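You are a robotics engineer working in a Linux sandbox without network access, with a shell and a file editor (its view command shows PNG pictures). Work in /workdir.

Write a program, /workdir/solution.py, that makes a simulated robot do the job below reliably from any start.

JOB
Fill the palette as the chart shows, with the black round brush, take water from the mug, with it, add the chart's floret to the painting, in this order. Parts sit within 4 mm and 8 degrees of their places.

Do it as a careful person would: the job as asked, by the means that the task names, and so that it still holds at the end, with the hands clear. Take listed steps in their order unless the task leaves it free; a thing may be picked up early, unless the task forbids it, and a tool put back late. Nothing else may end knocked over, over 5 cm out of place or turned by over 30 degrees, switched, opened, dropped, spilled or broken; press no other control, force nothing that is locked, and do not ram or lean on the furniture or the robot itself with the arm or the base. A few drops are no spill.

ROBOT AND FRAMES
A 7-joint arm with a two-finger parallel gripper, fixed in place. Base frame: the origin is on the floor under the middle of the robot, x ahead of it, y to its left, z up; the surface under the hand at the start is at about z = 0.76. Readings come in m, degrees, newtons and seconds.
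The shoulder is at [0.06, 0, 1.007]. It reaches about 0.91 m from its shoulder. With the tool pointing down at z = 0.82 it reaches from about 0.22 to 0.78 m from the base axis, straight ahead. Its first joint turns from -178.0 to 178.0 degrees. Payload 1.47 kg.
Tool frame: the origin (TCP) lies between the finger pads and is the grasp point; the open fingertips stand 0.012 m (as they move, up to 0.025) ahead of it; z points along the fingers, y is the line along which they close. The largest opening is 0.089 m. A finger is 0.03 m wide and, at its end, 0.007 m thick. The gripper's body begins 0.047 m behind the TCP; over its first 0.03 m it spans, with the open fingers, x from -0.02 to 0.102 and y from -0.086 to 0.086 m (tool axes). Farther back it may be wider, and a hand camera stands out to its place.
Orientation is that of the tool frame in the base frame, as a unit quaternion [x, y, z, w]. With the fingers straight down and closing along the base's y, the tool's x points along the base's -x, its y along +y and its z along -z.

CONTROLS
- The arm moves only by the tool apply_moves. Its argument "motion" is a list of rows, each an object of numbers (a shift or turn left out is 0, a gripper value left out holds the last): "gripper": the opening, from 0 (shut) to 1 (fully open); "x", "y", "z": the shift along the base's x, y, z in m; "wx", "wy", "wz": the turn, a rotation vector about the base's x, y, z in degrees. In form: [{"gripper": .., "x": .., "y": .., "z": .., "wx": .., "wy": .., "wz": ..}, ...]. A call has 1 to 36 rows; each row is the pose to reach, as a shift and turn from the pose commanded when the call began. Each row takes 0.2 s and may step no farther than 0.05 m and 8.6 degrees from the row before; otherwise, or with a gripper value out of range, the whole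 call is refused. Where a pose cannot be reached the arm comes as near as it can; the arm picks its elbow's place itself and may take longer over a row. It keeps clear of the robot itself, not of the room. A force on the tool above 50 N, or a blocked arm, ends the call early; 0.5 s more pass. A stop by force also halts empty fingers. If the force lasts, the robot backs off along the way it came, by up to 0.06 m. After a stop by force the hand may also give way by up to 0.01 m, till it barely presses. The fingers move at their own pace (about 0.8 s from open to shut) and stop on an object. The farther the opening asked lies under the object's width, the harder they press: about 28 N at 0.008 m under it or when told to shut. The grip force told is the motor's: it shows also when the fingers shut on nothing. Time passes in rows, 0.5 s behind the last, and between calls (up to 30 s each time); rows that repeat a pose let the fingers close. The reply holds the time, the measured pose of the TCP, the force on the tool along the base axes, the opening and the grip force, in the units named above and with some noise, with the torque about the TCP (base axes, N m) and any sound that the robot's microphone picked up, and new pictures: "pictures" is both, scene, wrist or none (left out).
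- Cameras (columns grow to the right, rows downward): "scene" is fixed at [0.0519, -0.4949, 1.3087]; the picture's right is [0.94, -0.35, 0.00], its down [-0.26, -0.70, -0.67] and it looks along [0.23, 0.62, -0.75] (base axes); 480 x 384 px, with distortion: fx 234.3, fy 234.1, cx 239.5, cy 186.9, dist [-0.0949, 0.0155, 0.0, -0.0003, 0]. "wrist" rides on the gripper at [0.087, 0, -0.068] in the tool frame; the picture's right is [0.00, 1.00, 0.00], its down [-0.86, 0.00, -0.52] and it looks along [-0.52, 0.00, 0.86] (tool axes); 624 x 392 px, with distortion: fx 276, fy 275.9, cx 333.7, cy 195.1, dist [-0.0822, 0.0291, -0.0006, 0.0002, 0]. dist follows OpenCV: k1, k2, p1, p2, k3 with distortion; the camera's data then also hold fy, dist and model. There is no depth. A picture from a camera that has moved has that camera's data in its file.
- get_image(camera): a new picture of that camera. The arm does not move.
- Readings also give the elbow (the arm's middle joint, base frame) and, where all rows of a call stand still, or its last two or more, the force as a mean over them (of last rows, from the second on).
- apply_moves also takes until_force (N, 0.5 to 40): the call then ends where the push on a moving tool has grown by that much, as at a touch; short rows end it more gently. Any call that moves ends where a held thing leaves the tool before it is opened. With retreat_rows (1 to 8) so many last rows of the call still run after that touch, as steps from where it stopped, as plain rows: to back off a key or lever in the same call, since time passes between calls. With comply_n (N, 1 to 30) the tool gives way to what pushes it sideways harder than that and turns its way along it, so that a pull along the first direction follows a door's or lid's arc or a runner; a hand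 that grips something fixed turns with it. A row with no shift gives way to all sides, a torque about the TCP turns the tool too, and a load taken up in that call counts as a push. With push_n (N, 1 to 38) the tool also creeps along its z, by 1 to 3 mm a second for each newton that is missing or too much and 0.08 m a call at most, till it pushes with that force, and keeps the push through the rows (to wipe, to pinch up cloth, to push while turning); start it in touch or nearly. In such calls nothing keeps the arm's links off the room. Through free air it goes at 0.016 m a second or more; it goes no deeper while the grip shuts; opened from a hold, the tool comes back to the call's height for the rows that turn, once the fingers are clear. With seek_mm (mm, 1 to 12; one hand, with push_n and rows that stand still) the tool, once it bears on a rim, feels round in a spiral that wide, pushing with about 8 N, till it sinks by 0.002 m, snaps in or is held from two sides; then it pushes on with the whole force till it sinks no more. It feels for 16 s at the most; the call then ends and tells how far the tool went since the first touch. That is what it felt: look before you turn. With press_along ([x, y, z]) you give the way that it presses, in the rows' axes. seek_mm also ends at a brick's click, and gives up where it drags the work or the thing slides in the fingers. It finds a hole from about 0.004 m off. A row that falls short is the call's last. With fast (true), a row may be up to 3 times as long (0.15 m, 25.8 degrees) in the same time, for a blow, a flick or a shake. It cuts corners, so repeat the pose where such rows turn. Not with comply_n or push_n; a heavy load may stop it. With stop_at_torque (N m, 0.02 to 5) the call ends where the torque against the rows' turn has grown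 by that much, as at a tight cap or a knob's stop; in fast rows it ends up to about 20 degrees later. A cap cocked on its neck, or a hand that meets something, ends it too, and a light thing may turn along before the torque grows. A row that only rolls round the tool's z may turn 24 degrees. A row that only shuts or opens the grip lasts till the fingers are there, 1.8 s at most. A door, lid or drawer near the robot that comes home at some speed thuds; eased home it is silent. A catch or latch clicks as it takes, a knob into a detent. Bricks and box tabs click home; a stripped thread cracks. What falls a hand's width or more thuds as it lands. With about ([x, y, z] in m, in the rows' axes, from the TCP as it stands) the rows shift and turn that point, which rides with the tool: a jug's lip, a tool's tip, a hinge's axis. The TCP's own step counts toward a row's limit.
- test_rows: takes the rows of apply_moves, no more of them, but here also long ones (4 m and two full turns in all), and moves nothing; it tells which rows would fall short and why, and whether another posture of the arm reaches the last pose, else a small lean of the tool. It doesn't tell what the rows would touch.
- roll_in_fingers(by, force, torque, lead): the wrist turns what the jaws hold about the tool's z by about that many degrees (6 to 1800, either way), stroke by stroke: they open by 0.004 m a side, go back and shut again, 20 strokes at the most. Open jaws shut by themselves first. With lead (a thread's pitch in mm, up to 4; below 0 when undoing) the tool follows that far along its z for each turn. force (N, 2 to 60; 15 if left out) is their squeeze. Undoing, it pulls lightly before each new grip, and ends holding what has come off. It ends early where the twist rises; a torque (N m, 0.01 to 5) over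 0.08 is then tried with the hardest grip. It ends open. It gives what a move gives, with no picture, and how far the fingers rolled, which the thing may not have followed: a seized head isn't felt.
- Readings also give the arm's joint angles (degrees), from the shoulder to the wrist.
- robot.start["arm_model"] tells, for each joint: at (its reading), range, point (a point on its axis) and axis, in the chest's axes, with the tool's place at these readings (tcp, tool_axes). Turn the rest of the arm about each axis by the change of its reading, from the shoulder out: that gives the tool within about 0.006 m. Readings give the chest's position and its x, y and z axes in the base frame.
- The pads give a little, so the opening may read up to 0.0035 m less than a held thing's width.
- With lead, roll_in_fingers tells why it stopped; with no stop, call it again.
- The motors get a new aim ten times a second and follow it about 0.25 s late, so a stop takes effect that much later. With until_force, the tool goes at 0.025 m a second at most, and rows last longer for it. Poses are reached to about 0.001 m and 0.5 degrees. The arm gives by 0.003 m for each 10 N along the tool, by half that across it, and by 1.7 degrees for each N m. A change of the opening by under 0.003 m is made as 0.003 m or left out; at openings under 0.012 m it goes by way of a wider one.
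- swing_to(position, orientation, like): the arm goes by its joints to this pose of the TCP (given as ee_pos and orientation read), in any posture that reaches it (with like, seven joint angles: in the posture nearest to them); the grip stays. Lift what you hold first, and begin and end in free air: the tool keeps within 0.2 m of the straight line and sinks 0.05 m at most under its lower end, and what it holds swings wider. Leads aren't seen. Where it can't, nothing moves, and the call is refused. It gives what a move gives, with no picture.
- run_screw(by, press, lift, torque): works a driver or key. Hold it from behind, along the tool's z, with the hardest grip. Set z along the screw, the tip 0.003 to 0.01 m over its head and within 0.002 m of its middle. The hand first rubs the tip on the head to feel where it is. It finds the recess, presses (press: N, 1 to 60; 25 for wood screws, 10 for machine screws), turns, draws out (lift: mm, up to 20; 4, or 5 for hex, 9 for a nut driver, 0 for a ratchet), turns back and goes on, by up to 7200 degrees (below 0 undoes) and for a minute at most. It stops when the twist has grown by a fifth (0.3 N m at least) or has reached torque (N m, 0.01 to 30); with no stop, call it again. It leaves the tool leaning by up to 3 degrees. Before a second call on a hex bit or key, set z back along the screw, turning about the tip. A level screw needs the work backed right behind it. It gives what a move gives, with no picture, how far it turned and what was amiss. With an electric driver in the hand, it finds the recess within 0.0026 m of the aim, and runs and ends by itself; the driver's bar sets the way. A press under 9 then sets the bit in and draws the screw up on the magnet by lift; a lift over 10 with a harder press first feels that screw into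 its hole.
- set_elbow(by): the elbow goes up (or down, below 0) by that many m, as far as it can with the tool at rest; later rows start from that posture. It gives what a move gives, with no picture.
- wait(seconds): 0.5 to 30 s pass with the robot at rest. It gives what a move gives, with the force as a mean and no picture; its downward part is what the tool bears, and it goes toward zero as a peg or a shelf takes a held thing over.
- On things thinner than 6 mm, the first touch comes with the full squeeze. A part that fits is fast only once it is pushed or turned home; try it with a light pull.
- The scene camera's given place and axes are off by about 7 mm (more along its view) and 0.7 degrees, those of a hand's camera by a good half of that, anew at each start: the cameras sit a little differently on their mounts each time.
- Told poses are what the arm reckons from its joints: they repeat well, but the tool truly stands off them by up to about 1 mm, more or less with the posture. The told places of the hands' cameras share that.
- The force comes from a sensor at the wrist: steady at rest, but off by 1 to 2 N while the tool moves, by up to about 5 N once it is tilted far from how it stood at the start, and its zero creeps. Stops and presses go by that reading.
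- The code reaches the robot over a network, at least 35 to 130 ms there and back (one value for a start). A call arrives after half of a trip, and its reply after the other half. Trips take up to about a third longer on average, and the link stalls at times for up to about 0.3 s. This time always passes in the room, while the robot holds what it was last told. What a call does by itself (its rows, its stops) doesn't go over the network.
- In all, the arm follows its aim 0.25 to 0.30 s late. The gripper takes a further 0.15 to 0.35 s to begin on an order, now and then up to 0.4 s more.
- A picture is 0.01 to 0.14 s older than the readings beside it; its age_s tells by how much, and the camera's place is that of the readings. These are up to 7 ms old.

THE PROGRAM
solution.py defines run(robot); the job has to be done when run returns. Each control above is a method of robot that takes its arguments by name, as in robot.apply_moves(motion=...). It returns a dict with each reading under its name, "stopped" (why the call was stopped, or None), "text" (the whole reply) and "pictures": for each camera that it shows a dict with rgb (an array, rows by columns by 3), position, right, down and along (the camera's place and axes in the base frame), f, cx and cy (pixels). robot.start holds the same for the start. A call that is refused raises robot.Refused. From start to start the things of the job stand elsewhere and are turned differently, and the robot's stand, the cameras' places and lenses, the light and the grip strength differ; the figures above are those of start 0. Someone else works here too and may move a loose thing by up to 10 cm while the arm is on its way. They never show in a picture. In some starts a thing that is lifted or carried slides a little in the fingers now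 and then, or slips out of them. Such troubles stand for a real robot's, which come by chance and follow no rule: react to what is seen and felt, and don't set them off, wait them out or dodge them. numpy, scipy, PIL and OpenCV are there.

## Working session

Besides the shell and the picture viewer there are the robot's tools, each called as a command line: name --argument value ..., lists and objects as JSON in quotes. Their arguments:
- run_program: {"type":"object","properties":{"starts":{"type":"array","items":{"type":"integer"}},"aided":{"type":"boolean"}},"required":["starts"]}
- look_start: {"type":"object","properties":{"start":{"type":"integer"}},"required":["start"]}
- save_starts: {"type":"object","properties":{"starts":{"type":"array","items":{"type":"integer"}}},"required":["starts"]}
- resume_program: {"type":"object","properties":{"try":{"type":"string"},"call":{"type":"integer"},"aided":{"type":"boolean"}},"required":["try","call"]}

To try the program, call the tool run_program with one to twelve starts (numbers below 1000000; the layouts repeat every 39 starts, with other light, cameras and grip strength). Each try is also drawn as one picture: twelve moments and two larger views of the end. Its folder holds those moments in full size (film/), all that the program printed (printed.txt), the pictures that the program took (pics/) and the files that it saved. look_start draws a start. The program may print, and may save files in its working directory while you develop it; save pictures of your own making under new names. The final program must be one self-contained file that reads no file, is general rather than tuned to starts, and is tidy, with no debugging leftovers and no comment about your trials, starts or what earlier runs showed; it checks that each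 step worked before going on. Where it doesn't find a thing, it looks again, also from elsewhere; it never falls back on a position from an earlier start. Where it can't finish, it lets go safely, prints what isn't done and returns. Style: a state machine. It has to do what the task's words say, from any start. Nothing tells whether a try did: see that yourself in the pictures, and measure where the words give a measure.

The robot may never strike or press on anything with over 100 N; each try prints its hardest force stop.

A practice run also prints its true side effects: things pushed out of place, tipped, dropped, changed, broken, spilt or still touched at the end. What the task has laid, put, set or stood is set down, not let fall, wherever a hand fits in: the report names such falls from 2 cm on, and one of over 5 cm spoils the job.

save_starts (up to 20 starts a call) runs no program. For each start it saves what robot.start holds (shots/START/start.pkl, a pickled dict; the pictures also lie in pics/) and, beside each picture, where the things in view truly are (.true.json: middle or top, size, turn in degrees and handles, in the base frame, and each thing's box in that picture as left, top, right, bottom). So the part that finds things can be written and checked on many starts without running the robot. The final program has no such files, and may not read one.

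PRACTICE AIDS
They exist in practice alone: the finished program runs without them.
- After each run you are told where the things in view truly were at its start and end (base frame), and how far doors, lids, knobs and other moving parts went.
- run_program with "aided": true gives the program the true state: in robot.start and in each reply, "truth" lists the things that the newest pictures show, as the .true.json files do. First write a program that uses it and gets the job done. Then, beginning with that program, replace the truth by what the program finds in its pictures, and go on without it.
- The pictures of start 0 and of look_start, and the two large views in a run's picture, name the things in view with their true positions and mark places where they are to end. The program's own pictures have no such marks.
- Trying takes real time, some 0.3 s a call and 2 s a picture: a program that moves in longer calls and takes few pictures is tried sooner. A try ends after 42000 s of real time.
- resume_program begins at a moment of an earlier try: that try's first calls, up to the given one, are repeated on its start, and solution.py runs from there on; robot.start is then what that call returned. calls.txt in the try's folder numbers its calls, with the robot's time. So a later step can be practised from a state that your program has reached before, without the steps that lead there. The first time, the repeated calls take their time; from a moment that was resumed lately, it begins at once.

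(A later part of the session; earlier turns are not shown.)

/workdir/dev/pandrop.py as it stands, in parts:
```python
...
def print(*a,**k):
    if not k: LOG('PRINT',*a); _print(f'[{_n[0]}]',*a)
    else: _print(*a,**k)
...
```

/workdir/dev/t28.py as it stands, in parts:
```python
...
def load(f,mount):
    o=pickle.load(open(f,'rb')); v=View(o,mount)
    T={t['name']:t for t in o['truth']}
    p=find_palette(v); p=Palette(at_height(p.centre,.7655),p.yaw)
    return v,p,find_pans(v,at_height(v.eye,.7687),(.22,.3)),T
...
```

run_program --starts '[112,113,114,115,116,117,118,119,120,121,122,123]'

```text
start 112: the program ran to its end; ended at 529 s after 243 calls; force stops 0; side effects: none; picture: runs/036_start112/film.png
truly, at the start (base frame, m): lemon yellow paint pan middle [0.556, 0.221, 0.764], turned -97.0 degrees; yellow ochre paint pan middle [0.571, -0.174, 0.764], turned -78.0 degrees; orange paint pan middle [0.481, -0.169, 0.764], turned -75.0 degrees; scarlet paint pan middle [0.632, 0.266, 0.764], turned -71.0 degrees; rose paint pan middle [0.56, -0.105, 0.764], turned -94.0 degrees; violet paint pan middle [0.633, 0.203, 0.764], turned -89.0 degrees; ultramarine paint pan middle [0.641, -0.166, 0.764], turned -107.0 degrees; turquoise paint pan middle [0.476, 0.252, 0.764], turned -89.0 degrees; sap green paint pan middle [0.644, -0.118, 0.764], turned -118.0 degrees; burnt sienna paint pan middle [0.501, 0.215, 0.764], turned -81.0 degrees; blue grey paint pan middle [0.577, 0.266, 0.764], turned -96.0 degrees; lamp black paint pan middle [0.474, -0.101, 0.764], turned -93.0 degrees; black round brush middle [0.755, -0.006, 0.774], turned -57.0 degrees; marbled mug middle [0.787, -0.192, 0.812], turned -98.0 degrees;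 begun flower painting middle [0.8, 0.047, 0.769], its own corners [[0.728, 0.125, 0.769], [0.701, 0.009, 0.769], [0.871, -0.031, 0.769], [0.898, 0.085, 0.769]], 100% lying open; folding palette middle [0.574, 0.053, 0.766], turned -101.0 degrees
truly, at the end (base frame, m): lemon yellow paint pan middle [0.613, 0.144, 0.766], turned -101.0 degrees; yellow ochre paint pan middle [0.606, 0.108, 0.766], turned -101.0 degrees; orange paint pan middle [0.598, 0.069, 0.766], turned -102.0 degrees; scarlet paint pan middle [0.591, 0.032, 0.766], turned -101.0 degrees; rose paint pan middle [0.585, -0.006, 0.766], turned -100.0 degrees; violet paint pan middle [0.577, -0.043, 0.766], turned -101.0 degrees; ultramarine paint pan middle [0.574, 0.153, 0.766], turned -101.0 degrees; turquoise paint pan middle [0.568, 0.115, 0.766], turned -100.0 degrees; sap green paint pan middle [0.561, 0.077, 0.766], turned -101.0 degrees; burnt sienna paint pan middle [0.553, 0.039, 0.766], turned -100.0 degrees; blue grey paint pan middle [0.546, 0.001, 0.766], turned -101.0 degrees; lamp black paint pan middle [0.539, -0.037, 0.766], turned -99.0 degrees; black round brush middle [0.756, -0.006, 0.774], turned -58.0 degrees; marbled mug middle [0.787, -0.192, 0.812], turned -98.0 degrees; begun flower painting middle [0.8, 0.047, 0.769], its own corners [[0.729, 0.125, 0.769], [0.701, 0.01, 0.769], [0.871, -0.031, 0.769], [0.899, 0.084, 0.769]], 100% lying open; folding palette middle [0.575, 0.055, 0.766], turned -101.0 degrees
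truly, parts that move: palette lid turns from 0 (shut) to 180 (open) degrees: 180 at the start, 180 to 180 on the way, 180 at the end; pad cover turns from 0 (shut) to 184 (open) degrees: -0 at the start, -0 to -0 on the way, -0 at the end; brush tuft turns from 0 (shut) to 75 (open) degrees: 0 at the start, 0 to 0 on the way, 0 at the end
The job is done.

start 113: the program ran to its end; ended at 525 s after 248 calls; force stops 0; side effects: none; picture: runs/036_start113/film.png
truly, at the start (base frame, m): lemon yellow paint pan middle [0.512, 0.27, 0.764], turned -78.0 degrees; yellow ochre paint pan middle [0.5, -0.12, 0.764], turned -71.0 degrees; orange paint pan middle [0.425, -0.14, 0.764], turned -81.0 degrees; scarlet paint pan middle [0.586, 0.309, 0.764], turned -77.0 degrees; rose paint pan middle [0.52, -0.069, 0.764], turned -95.0 degrees; violet paint pan middle [0.592, 0.261, 0.764], turned -78.0 degrees; ultramarine paint pan middle [0.551, -0.146, 0.764], turned -97.0 degrees; turquoise paint pan middle [0.424, 0.332, 0.764], turned -92.0 degrees; sap green paint pan middle [0.584, -0.057, 0.764], turned -96.0 degrees; burnt sienna paint pan middle [0.431, 0.264, 0.764], turned -89.0 degrees; blue grey paint pan middle [0.514, 0.316, 0.764], turned -90.0 degrees; lamp black paint pan middle [0.433, -0.074, 0.764], turned -63.0 degrees; black round brush middle [0.705, 0.044, 0.774], turned -57.0 degrees; marbled mug middle [0.728, -0.158, 0.812], turned -73.0 degrees; begun flower painting middle [0.75, 0.097, 0.769], its own corners [[0.678, 0.175, 0.769], [0.651, 0.059, 0.769], [0.821, 0.019, 0.769], [0.848, 0.135, 0.769]], 100% lying open; eraser middle [0.53, 0.37, 0.766], turned -20.0 degrees
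truly, at the end (base frame, m): lemon yellow paint pan middle [0.563, 0.194, 0.766], turned -101.0 degrees; yellow ochre paint pan middle [0.556, 0.156, 0.766], turned -101.0 degrees; orange paint pan middle [0.548, 0.118, 0.766], turned -101.0 degrees; scarlet paint pan middle [0.541, 0.08, 0.766], turned -101.0 degrees; rose paint pan middle [0.534, 0.043, 0.766], turned -101.0 degrees; violet paint pan middle [0.527, 0.004, 0.766], turned -101.0 degrees; ultramarine paint pan middle [0.524, 0.201, 0.766], turned -101.0 degrees; turquoise paint pan middle [0.517, 0.164, 0.766], turned -101.0 degrees; sap green paint pan middle [0.509, 0.125, 0.766], turned -101.0 degrees; burnt sienna paint pan middle [0.502, 0.088, 0.766], turned -100.0 degrees; blue grey paint pan middle [0.495, 0.049, 0.766], turned -101.0 degrees; lamp black paint pan middle [0.489, 0.012, 0.766], turned -101.0 degrees; black round brush middle [0.706, 0.044, 0.774], turned -57.0 degrees; marbled mug middle [0.728, -0.158, 0.812], turned -73.0 degrees; begun flower painting middle [0.75, 0.097, 0.769], its own corners [[0.678, 0.175, 0.769], [0.651, 0.059, 0.769], [0.822, 0.02, 0.769], [0.848, 0.136, 0.769]], 100% lying open; folding palette middle [0.525, 0.103, 0.766], turned -101.0 degrees
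truly, parts that move: palette lid turns from 0 (shut) to 180 (open) degrees: 180 at the start, 180 to 180 on the way, 180 at the end; brush tuft turns from 0 (shut) to 75 (open) degrees: 0 at the start, 0 to 0 on the way, 0 at the end; pad cover turns from 0 (shut) to 184 (open) degrees: -0 at the start, -0 to -0 on the way, -0 at the end
The job is done.

start 114: the program ran to its end; ended at 549 s after 250 calls; force stops 0; side effects: none; picture: runs/036_start114/film.png
truly, at the start (base frame, m): lemon yellow paint pan middle [0.565, 0.319, 0.764], turned -94.0 degrees; yellow ochre paint pan middle [0.555, -0.058, 0.764], turned -87.0 degrees; orange paint pan middle [0.503, -0.089, 0.764], turned -81.0 degrees; scarlet paint pan middle [0.643, 0.359, 0.764], turned -78.0 degrees; rose paint pan middle [0.576, -0.008, 0.764], turned -92.0 degrees; violet paint pan middle [0.638, 0.315, 0.764], turned -62.0 degrees; ultramarine paint pan middle [0.603, -0.097, 0.764], turned -83.0 degrees; turquoise paint pan middle [0.509, 0.369, 0.764], turned -85.0 degrees; sap green paint pan middle [0.649, -0.019, 0.764], turned -111.0 degrees; burnt sienna paint pan middle [0.504, 0.327, 0.764], turned -99.0 degrees; blue grey paint pan middle [0.59, 0.357, 0.764], turned -86.0 degrees; lamp black paint pan middle [0.49, -0.004, 0.764], turned -103.0 degrees; black round brush middle [0.755, 0.094, 0.774], turned -57.0 degrees; marbled mug middle [0.786, -0.091, 0.812], turned -81.0 degrees; begun flower painting middle [0.799, 0.147, 0.769], its own corners [[0.728, 0.225, 0.769], [0.701, 0.11, 0.769], [0.871, 0.069, 0.769], [0.898, 0.185, 0.769]], 100% lying open; blotting cloth middle [0.588, -0.237, 0.763], its own corners [[0.496, -0.158,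 0.763], [0.509, -0.325, 0.763], [0.675, -0.314, 0.766], [0.663, -0.147, 0.763]], 100% lying open
truly, at the end (base frame, m): lemon yellow paint pan middle [0.611, 0.241, 0.766], turned -101.0 degrees; yellow ochre paint pan middle [0.604, 0.203, 0.766], turned -101.0 degrees; orange paint pan middle [0.596, 0.167, 0.766], turned -101.0 degrees; scarlet paint pan middle [0.59, 0.129, 0.766], turned -101.0 degrees; rose paint pan middle [0.582, 0.09, 0.766], turned -101.0 degrees; violet paint pan middle [0.574, 0.051, 0.766], turned -101.0 degrees; ultramarine paint pan middle [0.574, 0.249, 0.766], turned -101.0 degrees; turquoise paint pan middle [0.566, 0.21, 0.766], turned -101.0 degrees; sap green paint pan middle [0.558, 0.173, 0.766], turned -101.0 degrees; burnt sienna paint pan middle [0.551, 0.136, 0.766], turned -101.0 degrees; blue grey paint pan middle [0.544, 0.098, 0.766], turned -100.0 degrees; lamp black paint pan middle [0.537, 0.059, 0.766], turned -102.0 degrees; black round brush middle [0.754, 0.093, 0.774], turned -56.0 degrees; marbled mug middle [0.786, -0.091, 0.812], turned -81.0 degrees; begun flower painting middle [0.799, 0.147, 0.769], its own corners [[0.728, 0.225, 0.769], [0.701, 0.109, 0.769], [0.871, 0.07, 0.769], [0.898, 0.185, 0.769]], 100% lying open; folding palette middle [0.573, 0.15, 0.766], turned -101.0 degrees
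truly, parts that move: palette lid turns from 0 (shut) to 180 (open) degrees: 180 at the start, 180 to 180 on the way, 180 at the end; pad cover turns from 0 (shut) to 184 (open) degrees: -0 at the start, -0 to -0 on the way, -0 at the end; brush tuft turns from 0 (shut) to 75 (open) degrees: 0 at the start, 0 to 0 on the way, 0 at the end
GRIP_PAN: the pan is not where it was
The job is done.

start 115: the program ran to its end; ended at 487 s after 228 calls; force stops 0; side effects: none; picture: runs/036_start115/film.png
truly, at the start (base frame, m): lemon yellow paint pan middle [0.51, 0.315, 0.764], turned -81.0 degrees; yellow ochre paint pan middle [0.516, -0.099, 0.764], turned -79.0 degrees; orange paint pan middle [0.467, -0.072, 0.764], turned -77.0 degrees; scarlet paint pan middle [0.585, 0.37, 0.764], turned -93.0 degrees; rose paint pan middle [0.521, -0.039, 0.764], turned -93.0 degrees; violet paint pan middle [0.565, 0.331, 0.764], turned -90.0 degrees; ultramarine paint pan middle [0.601, -0.083, 0.764], turned -81.0 degrees; turquoise paint pan middle [0.424, 0.371, 0.764], turned -100.0 degrees; sap green paint pan middle [0.571, -0.03, 0.764], turned -103.0 degrees; burnt sienna paint pan middle [0.45, 0.321, 0.764], turned -99.0 degrees; blue grey paint pan middle [0.496, 0.364, 0.764], turned -79.0 degrees; lamp black paint pan middle [0.463, -0.033, 0.764], turned -93.0 degrees; black round brush middle [0.705, 0.094, 0.774], turned -57.0 degrees; marbled mug middle [0.76, -0.065, 0.812], turned -87.0 degrees; begun flower painting middle [0.75, 0.147, 0.769], its own corners [[0.678, 0.225, 0.769], [0.651, 0.109, 0.769], [0.821, 0.069, 0.769], [0.848, 0.185, 0.769]], 100% lying open; blotting cloth middle [0.538, -0.237, 0.763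], its own corners [[0.446, -0.158, 0.763], [0.458, -0.325, 0.763], [0.625, -0.314, 0.766], [0.613, -0.148, 0.763]], 100% lying open
truly, at the end (base frame, m): lemon yellow paint pan middle [0.563, 0.244, 0.766], turned -101.0 degrees; yellow ochre paint pan middle [0.554, 0.205, 0.766], turned -101.0 degrees; orange paint pan middle [0.549, 0.168, 0.766], turned -101.0 degrees; scarlet paint pan middle [0.541, 0.13, 0.766], turned -102.0 degrees; rose paint pan middle [0.533, 0.092, 0.766], turned -101.0 degrees; violet paint pan middle [0.527, 0.054, 0.766], turned -101.0 degrees; ultramarine paint pan middle [0.524, 0.251, 0.766], turned -101.0 degrees; turquoise paint pan middle [0.516, 0.212, 0.766], turned -100.0 degrees; sap green paint pan middle [0.51, 0.175, 0.766], turned -100.0 degrees; burnt sienna paint pan middle [0.503, 0.137, 0.766], turned -101.0 degrees; blue grey paint pan middle [0.495, 0.1, 0.766], turned -101.0 degrees; lamp black paint pan middle [0.489, 0.061, 0.766], turned -101.0 degrees; black round brush middle [0.704, 0.094, 0.774], turned -57.0 degrees; marbled mug middle [0.76, -0.065, 0.812], turned -87.0 degrees; begun flower painting middle [0.749, 0.147, 0.769], its own corners [[0.678, 0.225, 0.769], [0.65, 0.109, 0.769], [0.821, 0.069, 0.769], [0.848, 0.184, 0.769]], 100% lying open; folding palette middle [0.525, 0.152, 0.766], turned -101.0 degrees
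truly, parts that move: palette lid turns from 0 (shut) to 180 (open) degrees: 180 at the start, 180 to 180 on the way, 180 at the end; pad cover turns from 0 (shut) to 184 (open) degrees: -0 at the start, -0 to -0 on the way, -0 at the end; brush tuft turns from 0 (shut) to 75 (open) degrees: 0 at the start, 0 to 0 on the way, 0 at the end
The job is done.

start 116: the program ran to its end; ended at 519 s after 238 calls; force stops 0; side effects: none; picture: runs/036_start116/film.png
truly, at the start (base frame, m): lemon yellow paint pan middle [0.569, 0.161, 0.764], turned -87.0 degrees; yellow ochre paint pan middle [0.551, -0.217, 0.764], turned -90.0 degrees; orange paint pan middle [0.48, -0.227, 0.764], turned -88.0 degrees; scarlet paint pan middle [0.629, 0.222, 0.764], turned -95.0 degrees; rose paint pan middle [0.564, -0.172, 0.764], turned -97.0 degrees; violet paint pan middle [0.643, 0.171, 0.764], turned -99.0 degrees; ultramarine paint pan middle [0.637, -0.25, 0.764], turned -104.0 degrees; turquoise paint pan middle [0.493, 0.233, 0.764], turned -116.0 degrees; sap green paint pan middle [0.633, -0.166, 0.764], turned -93.0 degrees; burnt sienna paint pan middle [0.476, 0.186, 0.764], turned -78.0 degrees; blue grey paint pan middle [0.543, 0.213, 0.764], turned -85.0 degrees; lamp black paint pan middle [0.486, -0.171, 0.764], turned -95.0 degrees; black round brush middle [0.755, -0.056, 0.774], turned -57.0 degrees; marbled mug middle [0.777, -0.24, 0.812], turned -99.0 degrees; begun flower painting middle [0.799, -0.003, 0.769], its own corners [[0.728, 0.075, 0.769], [0.701, -0.04, 0.769], [0.871, -0.081, 0.769], [0.898, 0.035, 0.769]], 100% lying open; blotting cloth middle [0.588, -0.387, 0.763], its own corners [[0.496, -0.308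, 0.763], [0.509, -0.475, 0.763], [0.675, -0.464, 0.766], [0.663, -0.297, 0.763]], 100% lying open
truly, at the end (base frame, m): lemon yellow paint pan middle [0.611, 0.093, 0.766], turned -102.0 degrees; yellow ochre paint pan middle [0.604, 0.055, 0.766], turned -101.0 degrees; orange paint pan middle [0.597, 0.018, 0.766], turned -101.0 degrees; scarlet paint pan middle [0.589, -0.021, 0.766], turned -101.0 degrees; rose paint pan middle [0.581, -0.058, 0.766], turned -100.0 degrees; violet paint pan middle [0.573, -0.096, 0.766], turned -102.0 degrees; ultramarine paint pan middle [0.574, 0.1, 0.766], turned -101.0 degrees; turquoise paint pan middle [0.565, 0.062, 0.766], turned -102.0 degrees; sap green paint pan middle [0.559, 0.024, 0.766], turned -101.0 degrees; burnt sienna paint pan middle [0.55, -0.013, 0.766], turned -101.0 degrees; blue grey paint pan middle [0.543, -0.051, 0.766], turned -102.0 degrees; lamp black paint pan middle [0.536, -0.089, 0.766], turned -101.0 degrees; black round brush middle [0.756, -0.056, 0.774], turned -57.0 degrees; marbled mug middle [0.777, -0.24, 0.812], turned -99.0 degrees; begun flower painting middle [0.799, -0.003, 0.769], its own corners [[0.728, 0.075, 0.769], [0.701, -0.041, 0.769], [0.871, -0.08, 0.769], [0.898, 0.036, 0.769]], 100% lying open; folding palette middle [0.573, 0.002, 0.766], turned -101.0 degrees
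truly, parts that move: palette lid turns from 0 (shut) to 180 (open) degrees: 180 at the start, 180 to 180 on the way, 180 at the end; pad cover turns from 0 (shut) to 184 (open) degrees: -0 at the start, -0 to -0 on the way, -0 at the end; brush tuft turns from 0 (shut) to 75 (open) degrees: 0 at the start, 0 to 0 on the way, 0 at the end
The job is done.

start 117: the program ran to its end; ended at 490 s after 235 calls; force stops 0; side effects: none; picture: runs/036_start117/film.png
truly, at the start (base frame, m): lemon yellow paint pan middle [0.561, 0.207, 0.764], turned -106.0 degrees; yellow ochre paint pan middle [0.557, -0.158, 0.764], turned -93.0 degrees; orange paint pan middle [0.482, -0.162, 0.764], turned -91.0 degrees; scarlet paint pan middle [0.637, 0.253, 0.764], turned -103.0 degrees; rose paint pan middle [0.552, -0.107, 0.764], turned -97.0 degrees; violet paint pan middle [0.617, 0.214, 0.764], turned -86.0 degrees; ultramarine paint pan middle [0.63, -0.182, 0.764], turned -105.0 degrees; turquoise paint pan middle [0.479, 0.256, 0.764], turned -88.0 degrees; sap green paint pan middle [0.649, -0.135, 0.764], turned -77.0 degrees; burnt sienna paint pan middle [0.511, 0.205, 0.764], turned -92.0 degrees; blue grey paint pan middle [0.554, 0.25, 0.764], turned -108.0 degrees; lamp black paint pan middle [0.476, -0.118, 0.764], turned -90.0 degrees; black round brush middle [0.755, -0.006, 0.774], turned -57.0 degrees; marbled mug middle [0.786, -0.195, 0.812], turned -80.0 degrees; begun flower painting middle [0.8, 0.047, 0.769], its own corners [[0.728, 0.125, 0.769], [0.701, 0.009, 0.769], [0.871, -0.031, 0.769], [0.898, 0.085, 0.769]], 100% lying open; folding palette middle [0.574, 0.053, 0.766], turned -101.0 degrees
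truly, at the end (base frame, m): lemon yellow paint pan middle [0.612, 0.143, 0.766], turned -101.0 degrees; yellow ochre paint pan middle [0.605, 0.106, 0.766], turned -102.0 degrees; orange paint pan middle [0.598, 0.068, 0.766], turned -101.0 degrees; scarlet paint pan middle [0.59, 0.03, 0.766], turned -101.0 degrees; rose paint pan middle [0.583, -0.008, 0.766], turned -101.0 degrees; violet paint pan middle [0.576, -0.046, 0.766], turned -100.0 degrees; ultramarine paint pan middle [0.574, 0.15, 0.766], turned -101.0 degrees; turquoise paint pan middle [0.567, 0.113, 0.766], turned -101.0 degrees; sap green paint pan middle [0.56, 0.075, 0.766], turned -99.0 degrees; burnt sienna paint pan middle [0.552, 0.037, 0.766], turned -101.0 degrees; blue grey paint pan middle [0.546, 0.0, 0.766], turned -100.0 degrees; lamp black paint pan middle [0.538, -0.038, 0.766], turned -100.0 degrees; black round brush middle [0.757, -0.006, 0.774], turned -57.0 degrees; marbled mug middle [0.786, -0.195, 0.812], turned -80.0 degrees; begun flower painting middle [0.8, 0.047, 0.769], its own corners [[0.728, 0.125, 0.769], [0.701, 0.009, 0.769], [0.871, -0.031, 0.769], [0.899, 0.085, 0.769]], 100% lying open; folding palette middle [0.574, 0.053, 0.766], turned -101.0 degrees
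truly, parts that move: palette lid turns from 0 (shut) to 180 (open) degrees: 180 at the start, 180 to 180 on the way, 180 at the end; brush tuft turns from 0 (shut) to 75 (open) degrees: 0 at the start, 0 to 0 on the way, 0 at the end; pad cover turns from 0 (shut) to 184 (open) degrees: -0 at the start, -0 to -0 on the way, -0 at the end
The job is done.

start 118: the program ran to its end; ended at 558 s after 257 calls; force stops 0; side effects: none; picture: runs/036_start118/film.png
truly, at the start (base frame, m): lemon yellow paint pan middle [0.579, 0.175, 0.764], turned -90.0 degrees; yellow ochre paint pan middle [0.558, -0.224, 0.764], turned -112.0 degrees; orange paint pan middle [0.5, -0.247, 0.764], turned -119.0 degrees; scarlet paint pan middle [0.641, 0.211, 0.764], turned -95.0 degrees; rose paint pan middle [0.552, -0.165, 0.764], turned -89.0 degrees; violet paint pan middle [0.631, 0.171, 0.764], turned -89.0 degrees; ultramarine paint pan middle [0.619, -0.24, 0.764], turned -105.0 degrees; turquoise paint pan middle [0.478, 0.232, 0.764], turned -74.0 degrees; sap green paint pan middle [0.608, -0.16, 0.764], turned -92.0 degrees; burnt sienna paint pan middle [0.483, 0.181, 0.764], turned -95.0 degrees; blue grey paint pan middle [0.558, 0.218, 0.764], turned -99.0 degrees; lamp black paint pan middle [0.483, -0.163, 0.764], turned -84.0 degrees; black round brush middle [0.755, -0.056, 0.774], turned -57.0 degrees; marbled mug middle [0.765, -0.218, 0.812], turned -98.0 degrees; begun flower painting middle [0.799, -0.003, 0.769], its own corners [[0.728, 0.075, 0.769], [0.701, -0.04, 0.769], [0.871, -0.081, 0.769], [0.898, 0.035, 0.769]], 100% lying open; eraser middle [0.58, 0.27, 0.766], turned -20.0 degrees
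truly, at the end (base frame, m): lemon yellow paint pan middle [0.612, 0.091, 0.766], turned -100.0 degrees; yellow ochre paint pan middle [0.604, 0.054, 0.766], turned -100.0 degrees; orange paint pan middle [0.598, 0.015, 0.766], turned -101.0 degrees; scarlet paint pan middle [0.591, -0.022, 0.766], turned -101.0 degrees; rose paint pan middle [0.584, -0.06, 0.766], turned -100.0 degrees; violet paint pan middle [0.576, -0.097, 0.766], turned -100.0 degrees; ultramarine paint pan middle [0.574, 0.099, 0.766], turned -101.0 degrees; turquoise paint pan middle [0.566, 0.061, 0.766], turned -101.0 degrees; sap green paint pan middle [0.559, 0.023, 0.766], turned -100.0 degrees; burnt sienna paint pan middle [0.552, -0.015, 0.766], turned -101.0 degrees; blue grey paint pan middle [0.545, -0.053, 0.766], turned -100.0 degrees; lamp black paint pan middle [0.538, -0.091, 0.766], turned -100.0 degrees; black round brush middle [0.757, -0.057, 0.774], turned -57.0 degrees; marbled mug middle [0.765, -0.218, 0.812], turned -98.0 degrees; begun flower painting middle [0.801, -0.003, 0.769], its own corners [[0.729, 0.075, 0.769], [0.703, -0.041, 0.769], [0.873, -0.08, 0.769], [0.9, 0.036, 0.769]], 100% lying open; folding palette middle [0.574, 0.001, 0.766], turned -101.0 degrees
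truly, parts that move: palette lid turns from 0 (shut) to 180 (open) degrees: 180 at the start, 180 to 180 on the way, 180 at the end; pad cover turns from 0 (shut) to 184 (open) degrees: -0 at the start, -0 to -0 on the way, -0 at the end; brush tuft turns from 0 (shut) to 75 (open) degrees: 0 at the start, 0 to 0 on the way, 0 at the end
GRIP_PAN: the pan is not where it was
The job is done.

start 119: the program ran to its end; ended at 510 s after 233 calls; force stops 0; side effects: none; picture: runs/036_start119/film.png
truly, at the start (base frame, m): lemon yellow paint pan middle [0.52, 0.323, 0.764], turned -82.0 degrees; yellow ochre paint pan middle [0.51, -0.083, 0.764], turned -98.0 degrees; orange paint pan middle [0.432, -0.079, 0.764], turned -103.0 degrees; scarlet paint pan middle [0.581, 0.358, 0.764], turned -80.0 degrees; rose paint pan middle [0.508, -0.005, 0.764], turned -70.0 degrees; violet paint pan middle [0.594, 0.309, 0.764], turned -110.0 degrees; ultramarine paint pan middle [0.571, -0.089, 0.764], turned -81.0 degrees; turquoise paint pan middle [0.461, 0.372, 0.764], turned -86.0 degrees; sap green paint pan middle [0.568, -0.005, 0.764], turned -99.0 degrees; burnt sienna paint pan middle [0.433, 0.316, 0.764], turned -59.0 degrees; blue grey paint pan middle [0.517, 0.369, 0.764], turned -86.0 degrees; lamp black paint pan middle [0.456, -0.034, 0.764], turned -95.0 degrees; black round brush middle [0.705, 0.094, 0.774], turned -57.0 degrees; marbled mug middle [0.723, -0.088, 0.812], turned -88.0 degrees; begun flower painting middle [0.75, 0.147, 0.769], its own corners [[0.678, 0.225, 0.769], [0.651, 0.109, 0.769], [0.821, 0.069, 0.769], [0.848, 0.185, 0.769]], 100% lying open; folding palette middle [0.524, 0.153, 0.766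], turned -101.0 degrees
truly, at the end (base frame, m): lemon yellow paint pan middle [0.563, 0.247, 0.766], turned -100.0 degrees; yellow ochre paint pan middle [0.556, 0.209, 0.766], turned -101.0 degrees; orange paint pan middle [0.549, 0.172, 0.766], turned -101.0 degrees; scarlet paint pan middle [0.542, 0.134, 0.766], turned -101.0 degrees; rose paint pan middle [0.534, 0.095, 0.766], turned -101.0 degrees; violet paint pan middle [0.527, 0.058, 0.766], turned -100.0 degrees; ultramarine paint pan middle [0.526, 0.255, 0.766], turned -101.0 degrees; turquoise paint pan middle [0.519, 0.217, 0.766], turned -101.0 degrees; sap green paint pan middle [0.511, 0.179, 0.766], turned -100.0 degrees; burnt sienna paint pan middle [0.502, 0.141, 0.766], turned -101.0 degrees; blue grey paint pan middle [0.497, 0.103, 0.766], turned -100.0 degrees; lamp black paint pan middle [0.488, 0.065, 0.766], turned -101.0 degrees; black round brush middle [0.704, 0.094, 0.774], turned -58.0 degrees; marbled mug middle [0.723, -0.088, 0.812], turned -88.0 degrees; begun flower painting middle [0.75, 0.147, 0.769], its own corners [[0.679, 0.225, 0.769], [0.651, 0.109, 0.769], [0.821, 0.069, 0.769], [0.849, 0.184, 0.769]], 100% lying open; folding palette middle [0.526, 0.157, 0.766], turned -101.0 degrees
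truly, parts that move: palette lid turns from 0 (shut) to 180 (open) degrees: 180 at the start, 180 to 180 on the way, 180 at the end; pad cover turns from 0 (shut) to 184 (open) degrees: -0 at the start, -0 to -0 on the way, -0 at the end; brush tuft turns from 0 (shut) to 75 (open) degrees: 0 at the start, 0 to 0.1 on the way, 0 at the end
The job is done.

start 120: the program ran to its end; ended at 526 s after 253 calls; force stops 0; side effects: none; picture: runs/036_start120/film.png
truly, at the start (base frame, m): lemon yellow paint pan middle [0.498, 0.174, 0.764], turned -84.0 degrees; yellow ochre paint pan middle [0.524, -0.228, 0.764], turned -85.0 degrees; orange paint pan middle [0.428, -0.244, 0.764], turned -67.0 degrees; scarlet paint pan middle [0.575, 0.207, 0.764], turned -95.0 degrees; rose paint pan middle [0.497, -0.16, 0.764], turned -92.0 degrees; violet paint pan middle [0.571, 0.16, 0.764], turned -70.0 degrees; ultramarine paint pan middle [0.578, -0.249, 0.764], turned -89.0 degrees; turquoise paint pan middle [0.441, 0.226, 0.764], turned -87.0 degrees; sap green paint pan middle [0.561, -0.171, 0.764], turned -110.0 degrees; burnt sienna paint pan middle [0.431, 0.159, 0.764], turned -106.0 degrees; blue grey paint pan middle [0.489, 0.221, 0.764], turned -78.0 degrees; lamp black paint pan middle [0.429, -0.187, 0.764], turned -89.0 degrees; black round brush middle [0.705, -0.056, 0.774], turned -57.0 degrees; marbled mug middle [0.731, -0.228, 0.812], turned -89.0 degrees; begun flower painting middle [0.749, -0.003, 0.769], its own corners [[0.678, 0.075, 0.769], [0.651, -0.041, 0.769], [0.821, -0.081, 0.769], [0.848, 0.035, 0.769]], 100% lying open; eraser middle [0.53, 0.27, 0.766], turned -20.0 degrees
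truly, at the end (base frame, m): lemon yellow paint pan middle [0.562, 0.094, 0.766], turned -101.0 degrees; yellow ochre paint pan middle [0.557, 0.056, 0.766], turned -101.0 degrees; orange paint pan middle [0.549, 0.018, 0.766], turned -101.0 degrees; scarlet paint pan middle [0.541, -0.019, 0.766], turned -101.0 degrees; rose paint pan middle [0.535, -0.058, 0.766], turned -100.0 degrees; violet paint pan middle [0.528, -0.096, 0.766], turned -101.0 degrees; ultramarine paint pan middle [0.525, 0.101, 0.766], turned -101.0 degrees; turquoise paint pan middle [0.517, 0.063, 0.766], turned -101.0 degrees; sap green paint pan middle [0.511, 0.025, 0.766], turned -101.0 degrees; burnt sienna paint pan middle [0.503, -0.013, 0.766], turned -100.0 degrees; blue grey paint pan middle [0.496, -0.05, 0.766], turned -100.0 degrees; lamp black paint pan middle [0.49, -0.089, 0.766], turned -101.0 degrees; black round brush middle [0.707, -0.055, 0.774], turned -57.0 degrees; marbled mug middle [0.731, -0.228, 0.812], turned -89.0 degrees; begun flower painting middle [0.749, -0.003, 0.769], its own corners [[0.678, 0.075, 0.769], [0.651, -0.041, 0.769], [0.821, -0.081, 0.769], [0.848, 0.035, 0.769]], 100% lying open; folding palette middle [0.526, 0.003, 0.766], turned -101.0 degrees
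truly, parts that move: palette lid turns from 0 (shut) to 180 (open) degrees: 180 at the start, 180 to 180 on the way, 180 at the end; pad cover turns from 0 (shut) to 184 (open) degrees: -0 at the start, -0 to -0 on the way, -0 at the end; brush tuft turns from 0 (shut) to 75 (open) degrees: 0 at the start, 0 to 0 on the way, 0 at the end
The job is done.

start 121: the program ran to its end; ended at 486 s after 228 calls; force stops 0; side effects: none; picture: runs/036_start121/film.png
truly, at the start (base frame, m): lemon yellow paint pan middle [0.566, 0.179, 0.764], turned -96.0 degrees; yellow ochre paint pan middle [0.559, -0.246, 0.764], turned -88.0 degrees; orange paint pan middle [0.482, -0.247, 0.764], turned -60.0 degrees; scarlet paint pan middle [0.628, 0.21, 0.764], turned -94.0 degrees; rose paint pan middle [0.557, -0.192, 0.764], turned -64.0 degrees; violet paint pan middle [0.633, 0.17, 0.764], turned -90.0 degrees; ultramarine paint pan middle [0.625, -0.209, 0.764], turned -83.0 degrees; turquoise paint pan middle [0.485, 0.207, 0.764], turned -74.0 degrees; sap green paint pan middle [0.631, -0.16, 0.764], turned -106.0 degrees; burnt sienna paint pan middle [0.5, 0.158, 0.764], turned -92.0 degrees; blue grey paint pan middle [0.563, 0.221, 0.764], turned -95.0 degrees; lamp black paint pan middle [0.484, -0.16, 0.764], turned -87.0 degrees; black round brush middle [0.755, -0.056, 0.774], turned -57.0 degrees; marbled mug middle [0.784, -0.229, 0.812], turned -85.0 degrees; begun flower painting middle [0.799, -0.003, 0.769], its own corners [[0.728, 0.075, 0.769], [0.701, -0.041, 0.769], [0.871, -0.081, 0.769], [0.898, 0.035, 0.769]], 100% lying open; blotting cloth middle [0.588, -0.387, 0.763], its own corners [[0.496, -0.308,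 0.763], [0.508, -0.475, 0.763], [0.675, -0.464, 0.766], [0.663, -0.298, 0.763]], 100% lying open
truly, at the end (base frame, m): lemon yellow paint pan middle [0.61, 0.093, 0.766], turned -101.0 degrees; yellow ochre paint pan middle [0.602, 0.056, 0.766], turned -101.0 degrees; orange paint pan middle [0.596, 0.017, 0.766], turned -101.0 degrees; scarlet paint pan middle [0.588, -0.02, 0.766], turned -101.0 degrees; rose paint pan middle [0.582, -0.058, 0.766], turned -100.0 degrees; violet paint pan middle [0.573, -0.096, 0.766], turned -101.0 degrees; ultramarine paint pan middle [0.571, 0.1, 0.766], turned -101.0 degrees; turquoise paint pan middle [0.564, 0.063, 0.766], turned -101.0 degrees; sap green paint pan middle [0.558, 0.026, 0.766], turned -101.0 degrees; burnt sienna paint pan middle [0.55, -0.013, 0.766], turned -101.0 degrees; blue grey paint pan middle [0.542, -0.05, 0.766], turned -101.0 degrees; lamp black paint pan middle [0.536, -0.089, 0.766], turned -101.0 degrees; black round brush middle [0.755, -0.056, 0.774], turned -57.0 degrees; marbled mug middle [0.784, -0.229, 0.812], turned -85.0 degrees; begun flower painting middle [0.8, -0.003, 0.769], its own corners [[0.728, 0.075, 0.769], [0.701, -0.041, 0.769], [0.871, -0.081, 0.769], [0.899, 0.035, 0.769]], 100% lying open; folding palette middle [0.572, 0.003, 0.766], turned -101.0 degrees
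truly, parts that move: palette lid turns from 0 (shut) to 180 (open) degrees: 180 at the start, 180 to 180 on the way, 180 at the end; pad cover turns from 0 (shut) to 184 (open) degrees: -0 at the start, -0 to -0 on the way, -0 at the end; brush tuft turns from 0 (shut) to 75 (open) degrees: 0 at the start, 0 to 0 on the way, 0 at the end
The job is done.

start 122: the program ran to its end; ended at 289 s after 141 calls; force stops 0; side effects: none; picture: runs/036_start122/film.png
truly, at the start (base frame, m): lemon yellow paint pan middle [0.505, 0.212, 0.764], turned -64.0 degrees; yellow ochre paint pan middle [0.523, -0.177, 0.764], turned -96.0 degrees; orange paint pan middle [0.438, -0.185, 0.764], turned -95.0 degrees; scarlet paint pan middle [0.563, 0.251, 0.764], turned -89.0 degrees; rose paint pan middle [0.513, -0.104, 0.764], turned -82.0 degrees; violet paint pan middle [0.571, 0.212, 0.764], turned -93.0 degrees; ultramarine paint pan middle [0.576, -0.164, 0.764], turned -92.0 degrees; turquoise paint pan middle [0.433, 0.285, 0.764], turned -88.0 degrees; sap green paint pan middle [0.566, -0.115, 0.764], turned -95.0 degrees; burnt sienna paint pan middle [0.455, 0.223, 0.764], turned -93.0 degrees; blue grey paint pan middle [0.491, 0.271, 0.764], turned -92.0 degrees; lamp black paint pan middle [0.426, -0.129, 0.764], turned -91.0 degrees; black round brush middle [0.705, -0.006, 0.774], turned -57.0 degrees; marbled mug middle [0.711, -0.168, 0.812], turned -93.0 degrees; begun flower painting middle [0.75, 0.047, 0.769], its own corners [[0.678, 0.125, 0.769], [0.651, 0.009, 0.769], [0.821, -0.031, 0.769], [0.848, 0.085, 0.769]], 100% lying open; folding palette middle [0.524, 0.053, 0.766], turned -101.0 degrees
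truly, at the end (base frame, m): lemon yellow paint pan middle [0.563, 0.145, 0.766], turned -101.0 degrees; yellow ochre paint pan middle [0.556, 0.107, 0.766], turned -101.0 degrees; orange paint pan middle [0.549, 0.068, 0.766], turned -101.0 degrees; scarlet paint pan middle [0.54, 0.03, 0.766], turned -101.0 degrees; rose paint pan middle [0.533, -0.007, 0.766], turned -101.0 degrees; violet paint pan middle [0.422, 0.108, 0.764], turned -101.0 degrees; ultramarine paint pan middle [0.576, -0.164, 0.764], turned -92.0 degrees; sap green paint pan middle [0.566, -0.115, 0.764], turned -95.0 degrees; burnt sienna paint pan middle [0.455, 0.223, 0.764], turned -93.0 degrees; blue grey paint pan middle [0.491, 0.271, 0.764], turned -92.0 degrees; lamp black paint pan middle [0.426, -0.129, 0.764], turned -91.0 degrees; black round brush middle [0.705, -0.006, 0.774], turned -57.0 degrees; marbled mug middle [0.711, -0.168, 0.812], turned -93.0 degrees; begun flower painting middle [0.749, 0.047, 0.769], its own corners [[0.678, 0.125, 0.769], [0.651, 0.009, 0.769], [0.821, -0.031, 0.769], [0.848, 0.085, 0.769]], 100% lying open; folding palette middle [0.525, 0.053, 0.766], turned -101.0 degrees; palette lid middle [0.614, 0.036, 0.762], turned to 180.0 degrees (shut 0.0, open 180.0)
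truly, parts that move: palette lid turns from 0 (shut) to 180 (open) degrees: 180 at the start, 180 to 180 on the way, 180 at the end; pad cover turns from 0 (shut) to 184 (open) degrees: -0 at the start, -0 to -0 on the way, -0 at the end; brush tuft turns from 0 (shut) to 75 (open) degrees: 0 at the start, 0 to 0 on the way, 0 at the end; front half of the book turns from 0 (shut) to 180 (open) degrees: 180 at the start, 180 to 180 on the way, 180 at the end
GRIP_PAN: the fingers missed the pan
GRIP_PAN: a move fell short
FIND_PANS: a move fell short
FIND_PANS: a move fell short
FIND_PANS: a move fell short
FIND_PANS: a move fell short
Not done: filling the palette, taking water from the mug, painting the floret.

start 123: the program ran to its end; ended at 518 s after 251 calls; force stops 0; side effects: none; picture: runs/036_start123/film.png
truly, at the start (base frame, m): lemon yellow paint pan middle [0.526, 0.217, 0.764], turned -81.0 degrees; yellow ochre paint pan middle [0.514, -0.2, 0.764], turned -88.0 degrees; orange paint pan middle [0.46, -0.17, 0.764], turned -94.0 degrees; scarlet paint pan middle [0.596, 0.274, 0.764], turned -99.0 degrees; rose paint pan middle [0.511, -0.137, 0.764], turned -81.0 degrees; violet paint pan middle [0.578, 0.223, 0.764], turned -101.0 degrees; ultramarine paint pan middle [0.569, -0.188, 0.764], turned -79.0 degrees; turquoise paint pan middle [0.426, 0.28, 0.764], turned -77.0 degrees; sap green paint pan middle [0.571, -0.126, 0.764], turned -86.0 degrees; burnt sienna paint pan middle [0.474, 0.225, 0.764], turned -111.0 degrees; blue grey paint pan middle [0.493, 0.268, 0.764], turned -92.0 degrees; lamp black paint pan middle [0.446, -0.115, 0.764], turned -78.0 degrees; black round brush middle [0.705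, -0.006, 0.774], turned -57.0 degrees; marbled mug middle [0.717, -0.208, 0.812], turned -102.0 degrees; begun flower painting middle [0.75, 0.047, 0.769], its own corners [[0.678, 0.125, 0.769], [0.651, 0.009, 0.769], [0.821, -0.031, 0.769], [0.848, 0.085, 0.769]], 100% lying open; folding palette middle [0.524, 0.053, 0.766], turned -101.0 degrees
truly, at the end (base frame, m): lemon yellow paint pan middle [0.562, 0.145, 0.766], turned -101.0 degrees; yellow ochre paint pan middle [0.555, 0.107, 0.766], turned -101.0 degrees; orange paint pan middle [0.549, 0.069, 0.766], turned -101.0 degrees; scarlet paint pan middle [0.541, 0.032, 0.766], turned -101.0 degrees; rose paint pan middle [0.534, -0.006, 0.766], turned -101.0 degrees; violet paint pan middle [0.526, -0.044, 0.766], turned -101.0 degrees; ultramarine paint pan middle [0.525, 0.152, 0.766], turned -101.0 degrees; turquoise paint pan middle [0.517, 0.115, 0.766], turned -101.0 degrees; sap green paint pan middle [0.51, 0.076, 0.766], turned -100.0 degrees; burnt sienna paint pan middle [0.503, 0.039, 0.766], turned -100.0 degrees; blue grey paint pan middle [0.496, 0.002, 0.766], turned -101.0 degrees; lamp black paint pan middle [0.488, -0.037, 0.766], turned -100.0 degrees; black round brush middle [0.706, -0.005, 0.774], turned -58.0 degrees; marbled mug middle [0.717, -0.208, 0.812], turned -102.0 degrees; begun flower painting middle [0.751, 0.047, 0.769], its own corners [[0.679, 0.125, 0.769], [0.652, 0.009, 0.769], [0.822, -0.031, 0.769], [0.849, 0.085, 0.769]], 100% lying open; folding palette middle [0.525, 0.054, 0.766], turned -101.0 degrees
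truly, parts that move: palette lid turns from 0 (shut) to 180 (open) degrees: 180 at the start, 180 to 180 on the way, 180 at the end; pad cover turns from 0 (shut) to 184 (open) degrees: -0 at the start, -0 to -0 on the way, -0 at the end; brush tuft turns from 0 (shut) to 75 (open) degrees: 0 at the start, 0 to 0 on the way, 0 at the end
The job is done.
```

```bash
cd /workdir; ls runs/036_start122; tail -50 runs/036_start122/calls.txt | cut -c1-260; ls runs/036_start122/pics | tail -8
```

```text
calls.txt
film
film.png
pics
printed.txt
solution.py
89 190.7 s apply_moves
90 191.9 s apply_moves
91 193.8 s apply_moves
92 194.6 s swing_to
93 196.3 s apply_moves
94 198.7 s apply_moves
95 200.0 s apply_moves
96 203.2 s apply_moves
97 204.4 s apply_moves
98 206.3 s apply_moves
99 209.4 s apply_moves
100 212.1 s apply_moves
101 215.3 s apply_moves
102 216.8 s apply_moves
103 219.9 s swing_to
104 221.1 s apply_moves
105 224.6 s apply_moves
106 226.6 s apply_moves
107 228.3 s apply_moves
108 231.4 s swing_to
109 233.1 s apply_moves
110 239.2 s apply_moves
111 240.5 s apply_moves
112 242.5 s apply_moves
113 243.7 s apply_moves
114 248.8 s apply_moves
115 253.2 s apply_moves
116 255.1 s apply_moves
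117 256.9 s apply_moves
118 259.0 s apply_moves
119 261.6 s apply_moves
120 264.8 s apply_moves
121 266.2 s apply_moves
122 269.4 s swing_to
123 270.7 s apply_moves
124 272.1 s apply_moves
125 273.4 s apply_moves
126 274.2 s swing_to
127 275.5 s apply_moves
128 276.5 s apply_moves
129 277.7 s apply_moves
130 279.1 s apply_moves
131 280.1 s apply_moves
132 281.4 s apply_moves
133 282.7 s apply_moves
134 283.7 s apply_moves
135 285.0 s apply_moves
136 286.3 s apply_moves
137 287.4 s apply_moves
138 288.6 s apply_moves
160_wrist.json
160_wrist.png
165_wrist.json
165_wrist.png
169_wrist.json
169_wrist.png
173_wrist.json
173_wrist.png
```

View /workdir/runs/036_start122/film.png

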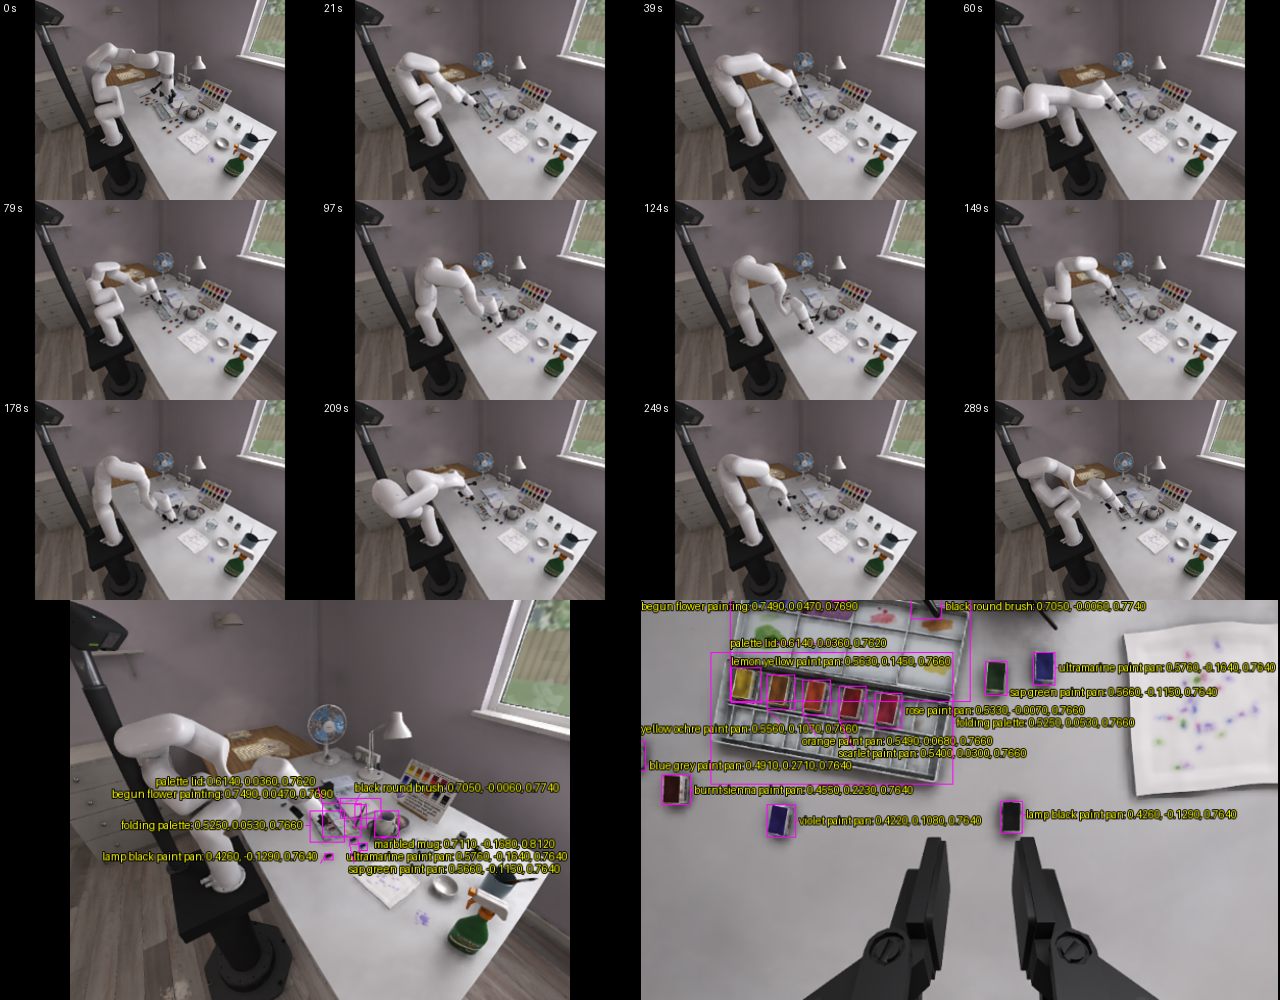

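```bash
cd /workdir; cp solution.py dev/last_final.py; cat > solution.py <<'EOF'
import numpy as np
def run(robot):
    s = robot.start
    print(s['ee_pos'], s['orientation'], s['joint angles'])
    print(s.get('text', '')[:600])
    print(robot.test_rows(motion=[{'z': -0.05}, {'z': -0.1}])['text'][:800])
EOF
python3 - <<'EOF'
import pickle,glob
f=sorted(glob.glob('/workdir/shots/*/start.pkl'))[0]
s=pickle.load(open(f,'rb'))
m=s['arm_model']
print(m if not isinstance(m,dict) else {k:v for k,v in m.items()})
EOF
```

```text
{'at': [-39.4, -12.87, 2.58, 115.12, 0.57, 77.73, 142.99], 'range': [[-175.0, 175.0], [-116.0, 118.0], [-175.0, 175.0], [-3.0, 181.0], [-175.0, 175.0], [-95.0, 178.0], [-175.0, 175.0]], 'point': [[0.06, 0.0, 0.0], [0.06, 0.0, 0.0], [0.0096, 0.0414, 0.2856], [0.0506, 0.0108, 0.2973], [0.3315, -0.1999, 0.3003], [0.3315, -0.1999, 0.3003], [0.3921, -0.2457, 0.2033]], 'axis': [[0.0, 0.0, 1.0], [0.6347, 0.7727, 0.0], [-0.1722, 0.1414, 0.9749], [0.6002, 0.7998, -0.01], [0.7803, -0.5882, -0.2123], [0.6019, 0.7986, -0.0003], [-0.0001, -0.0003, -1.0]], 'slides': [False, False, False, False, False, False, False], 'tcp': [0.3921, -0.2457, 0.0535], 'tool_axes': [[-1.0, -0.0002, 0.0001], [-0.0002, 1.0, -0.0003], [-0.0001, -0.0003, -1.0]]}
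```

resume_program --try "036_start122" --call 122

```text
start 122: the program ran to its end; ended at 270 s after 1 calls; force stops 0; side effects: none; picture: runs/037_start122/film.png
truly, at the start (base frame, m): lemon yellow paint pan middle [0.505, 0.212, 0.764], turned -64.0 degrees; yellow ochre paint pan middle [0.523, -0.177, 0.764], turned -96.0 degrees; orange paint pan middle [0.438, -0.185, 0.764], turned -95.0 degrees; scarlet paint pan middle [0.563, 0.251, 0.764], turned -89.0 degrees; rose paint pan middle [0.513, -0.104, 0.764], turned -82.0 degrees; violet paint pan middle [0.571, 0.212, 0.764], turned -93.0 degrees; ultramarine paint pan middle [0.576, -0.164, 0.764], turned -92.0 degrees; turquoise paint pan middle [0.433, 0.285, 0.764], turned -88.0 degrees; sap green paint pan middle [0.566, -0.115, 0.764], turned -95.0 degrees; burnt sienna paint pan middle [0.455, 0.223, 0.764], turned -93.0 degrees; blue grey paint pan middle [0.491, 0.271, 0.764], turned -92.0 degrees; lamp black paint pan middle [0.426, -0.129, 0.764], turned -91.0 degrees; black round brush middle [0.705, -0.006, 0.774], turned -57.0 degrees; marbled mug middle [0.711, -0.168, 0.812], turned -93.0 degrees; begun flower painting middle [0.75, 0.047, 0.769], its own corners [[0.678, 0.125, 0.769], [0.651, 0.009, 0.769], [0.821, -0.031, 0.769], [0.848, 0.085, 0.769]], 100% lying open; folding palette middle [0.524, 0.053, 0.766], turned -101.0 degrees
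truly, at the end (base frame, m): lemon yellow paint pan middle [0.563, 0.145, 0.766], turned -101.0 degrees; yellow ochre paint pan middle [0.556, 0.107, 0.766], turned -101.0 degrees; orange paint pan middle [0.549, 0.068, 0.766], turned -101.0 degrees; scarlet paint pan middle [0.54, 0.03, 0.766], turned -101.0 degrees; rose paint pan middle [0.533, -0.007, 0.766], turned -101.0 degrees; violet paint pan middle [0.422, 0.108, 0.764], turned -101.0 degrees; ultramarine paint pan middle [0.576, -0.164, 0.764], turned -92.0 degrees; sap green paint pan middle [0.566, -0.115, 0.764], turned -95.0 degrees; burnt sienna paint pan middle [0.455, 0.223, 0.764], turned -93.0 degrees; blue grey paint pan middle [0.491, 0.271, 0.764], turned -92.0 degrees; lamp black paint pan middle [0.426, -0.129, 0.764], turned -91.0 degrees; black round brush middle [0.705, -0.006, 0.774], turned -57.0 degrees; marbled mug middle [0.711, -0.168, 0.812], turned -93.0 degrees; begun flower painting middle [0.749, 0.047, 0.769], its own corners [[0.678, 0.125, 0.769], [0.651, 0.009, 0.769], [0.821, -0.031, 0.769], [0.848, 0.085, 0.769]], 100% lying open; folding palette middle [0.525, 0.053, 0.766], turned -101.0 degrees; palette lid middle [0.614, 0.036, 0.762], turned to 180.0 degrees (shut 0.0, open 180.0)
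truly, parts that move: palette lid turns from 0 (shut) to 180 (open) degrees: 180 at the start, 180 to 180 on the way, 180 at the end
[0.4038, -0.1041, 0.9485] [0.964, 0.0, 0.266, 0.001] [-54.9, -46.9, 34.5, 161.7, 58.5, 43.4, -62.5]
t: 269.4
ee_pos: [0.4038, -0.1041, 0.9485]
orientation: [0.964, 0.0, 0.266, 0.001]
contact_force: [0.0, 0.0, -0.5]
ft_torque: [0.01, -0.05, 0.0]
opening: 0.0312
grip_force: 0.0
joint angles: [-54.9, -46.9, 34.5, 161.7, 58.5, 43.4, -62.5]
elbow: [-0.022, 0.1681, 1.239]
chest position: [0.0, -0.0001, 1.0068]
chest axes: [[1.0, 0.0, 0.0], [0.0, 1.0, 0.0], [0.0, 0.0, 1.0]]
every row is in reach
```

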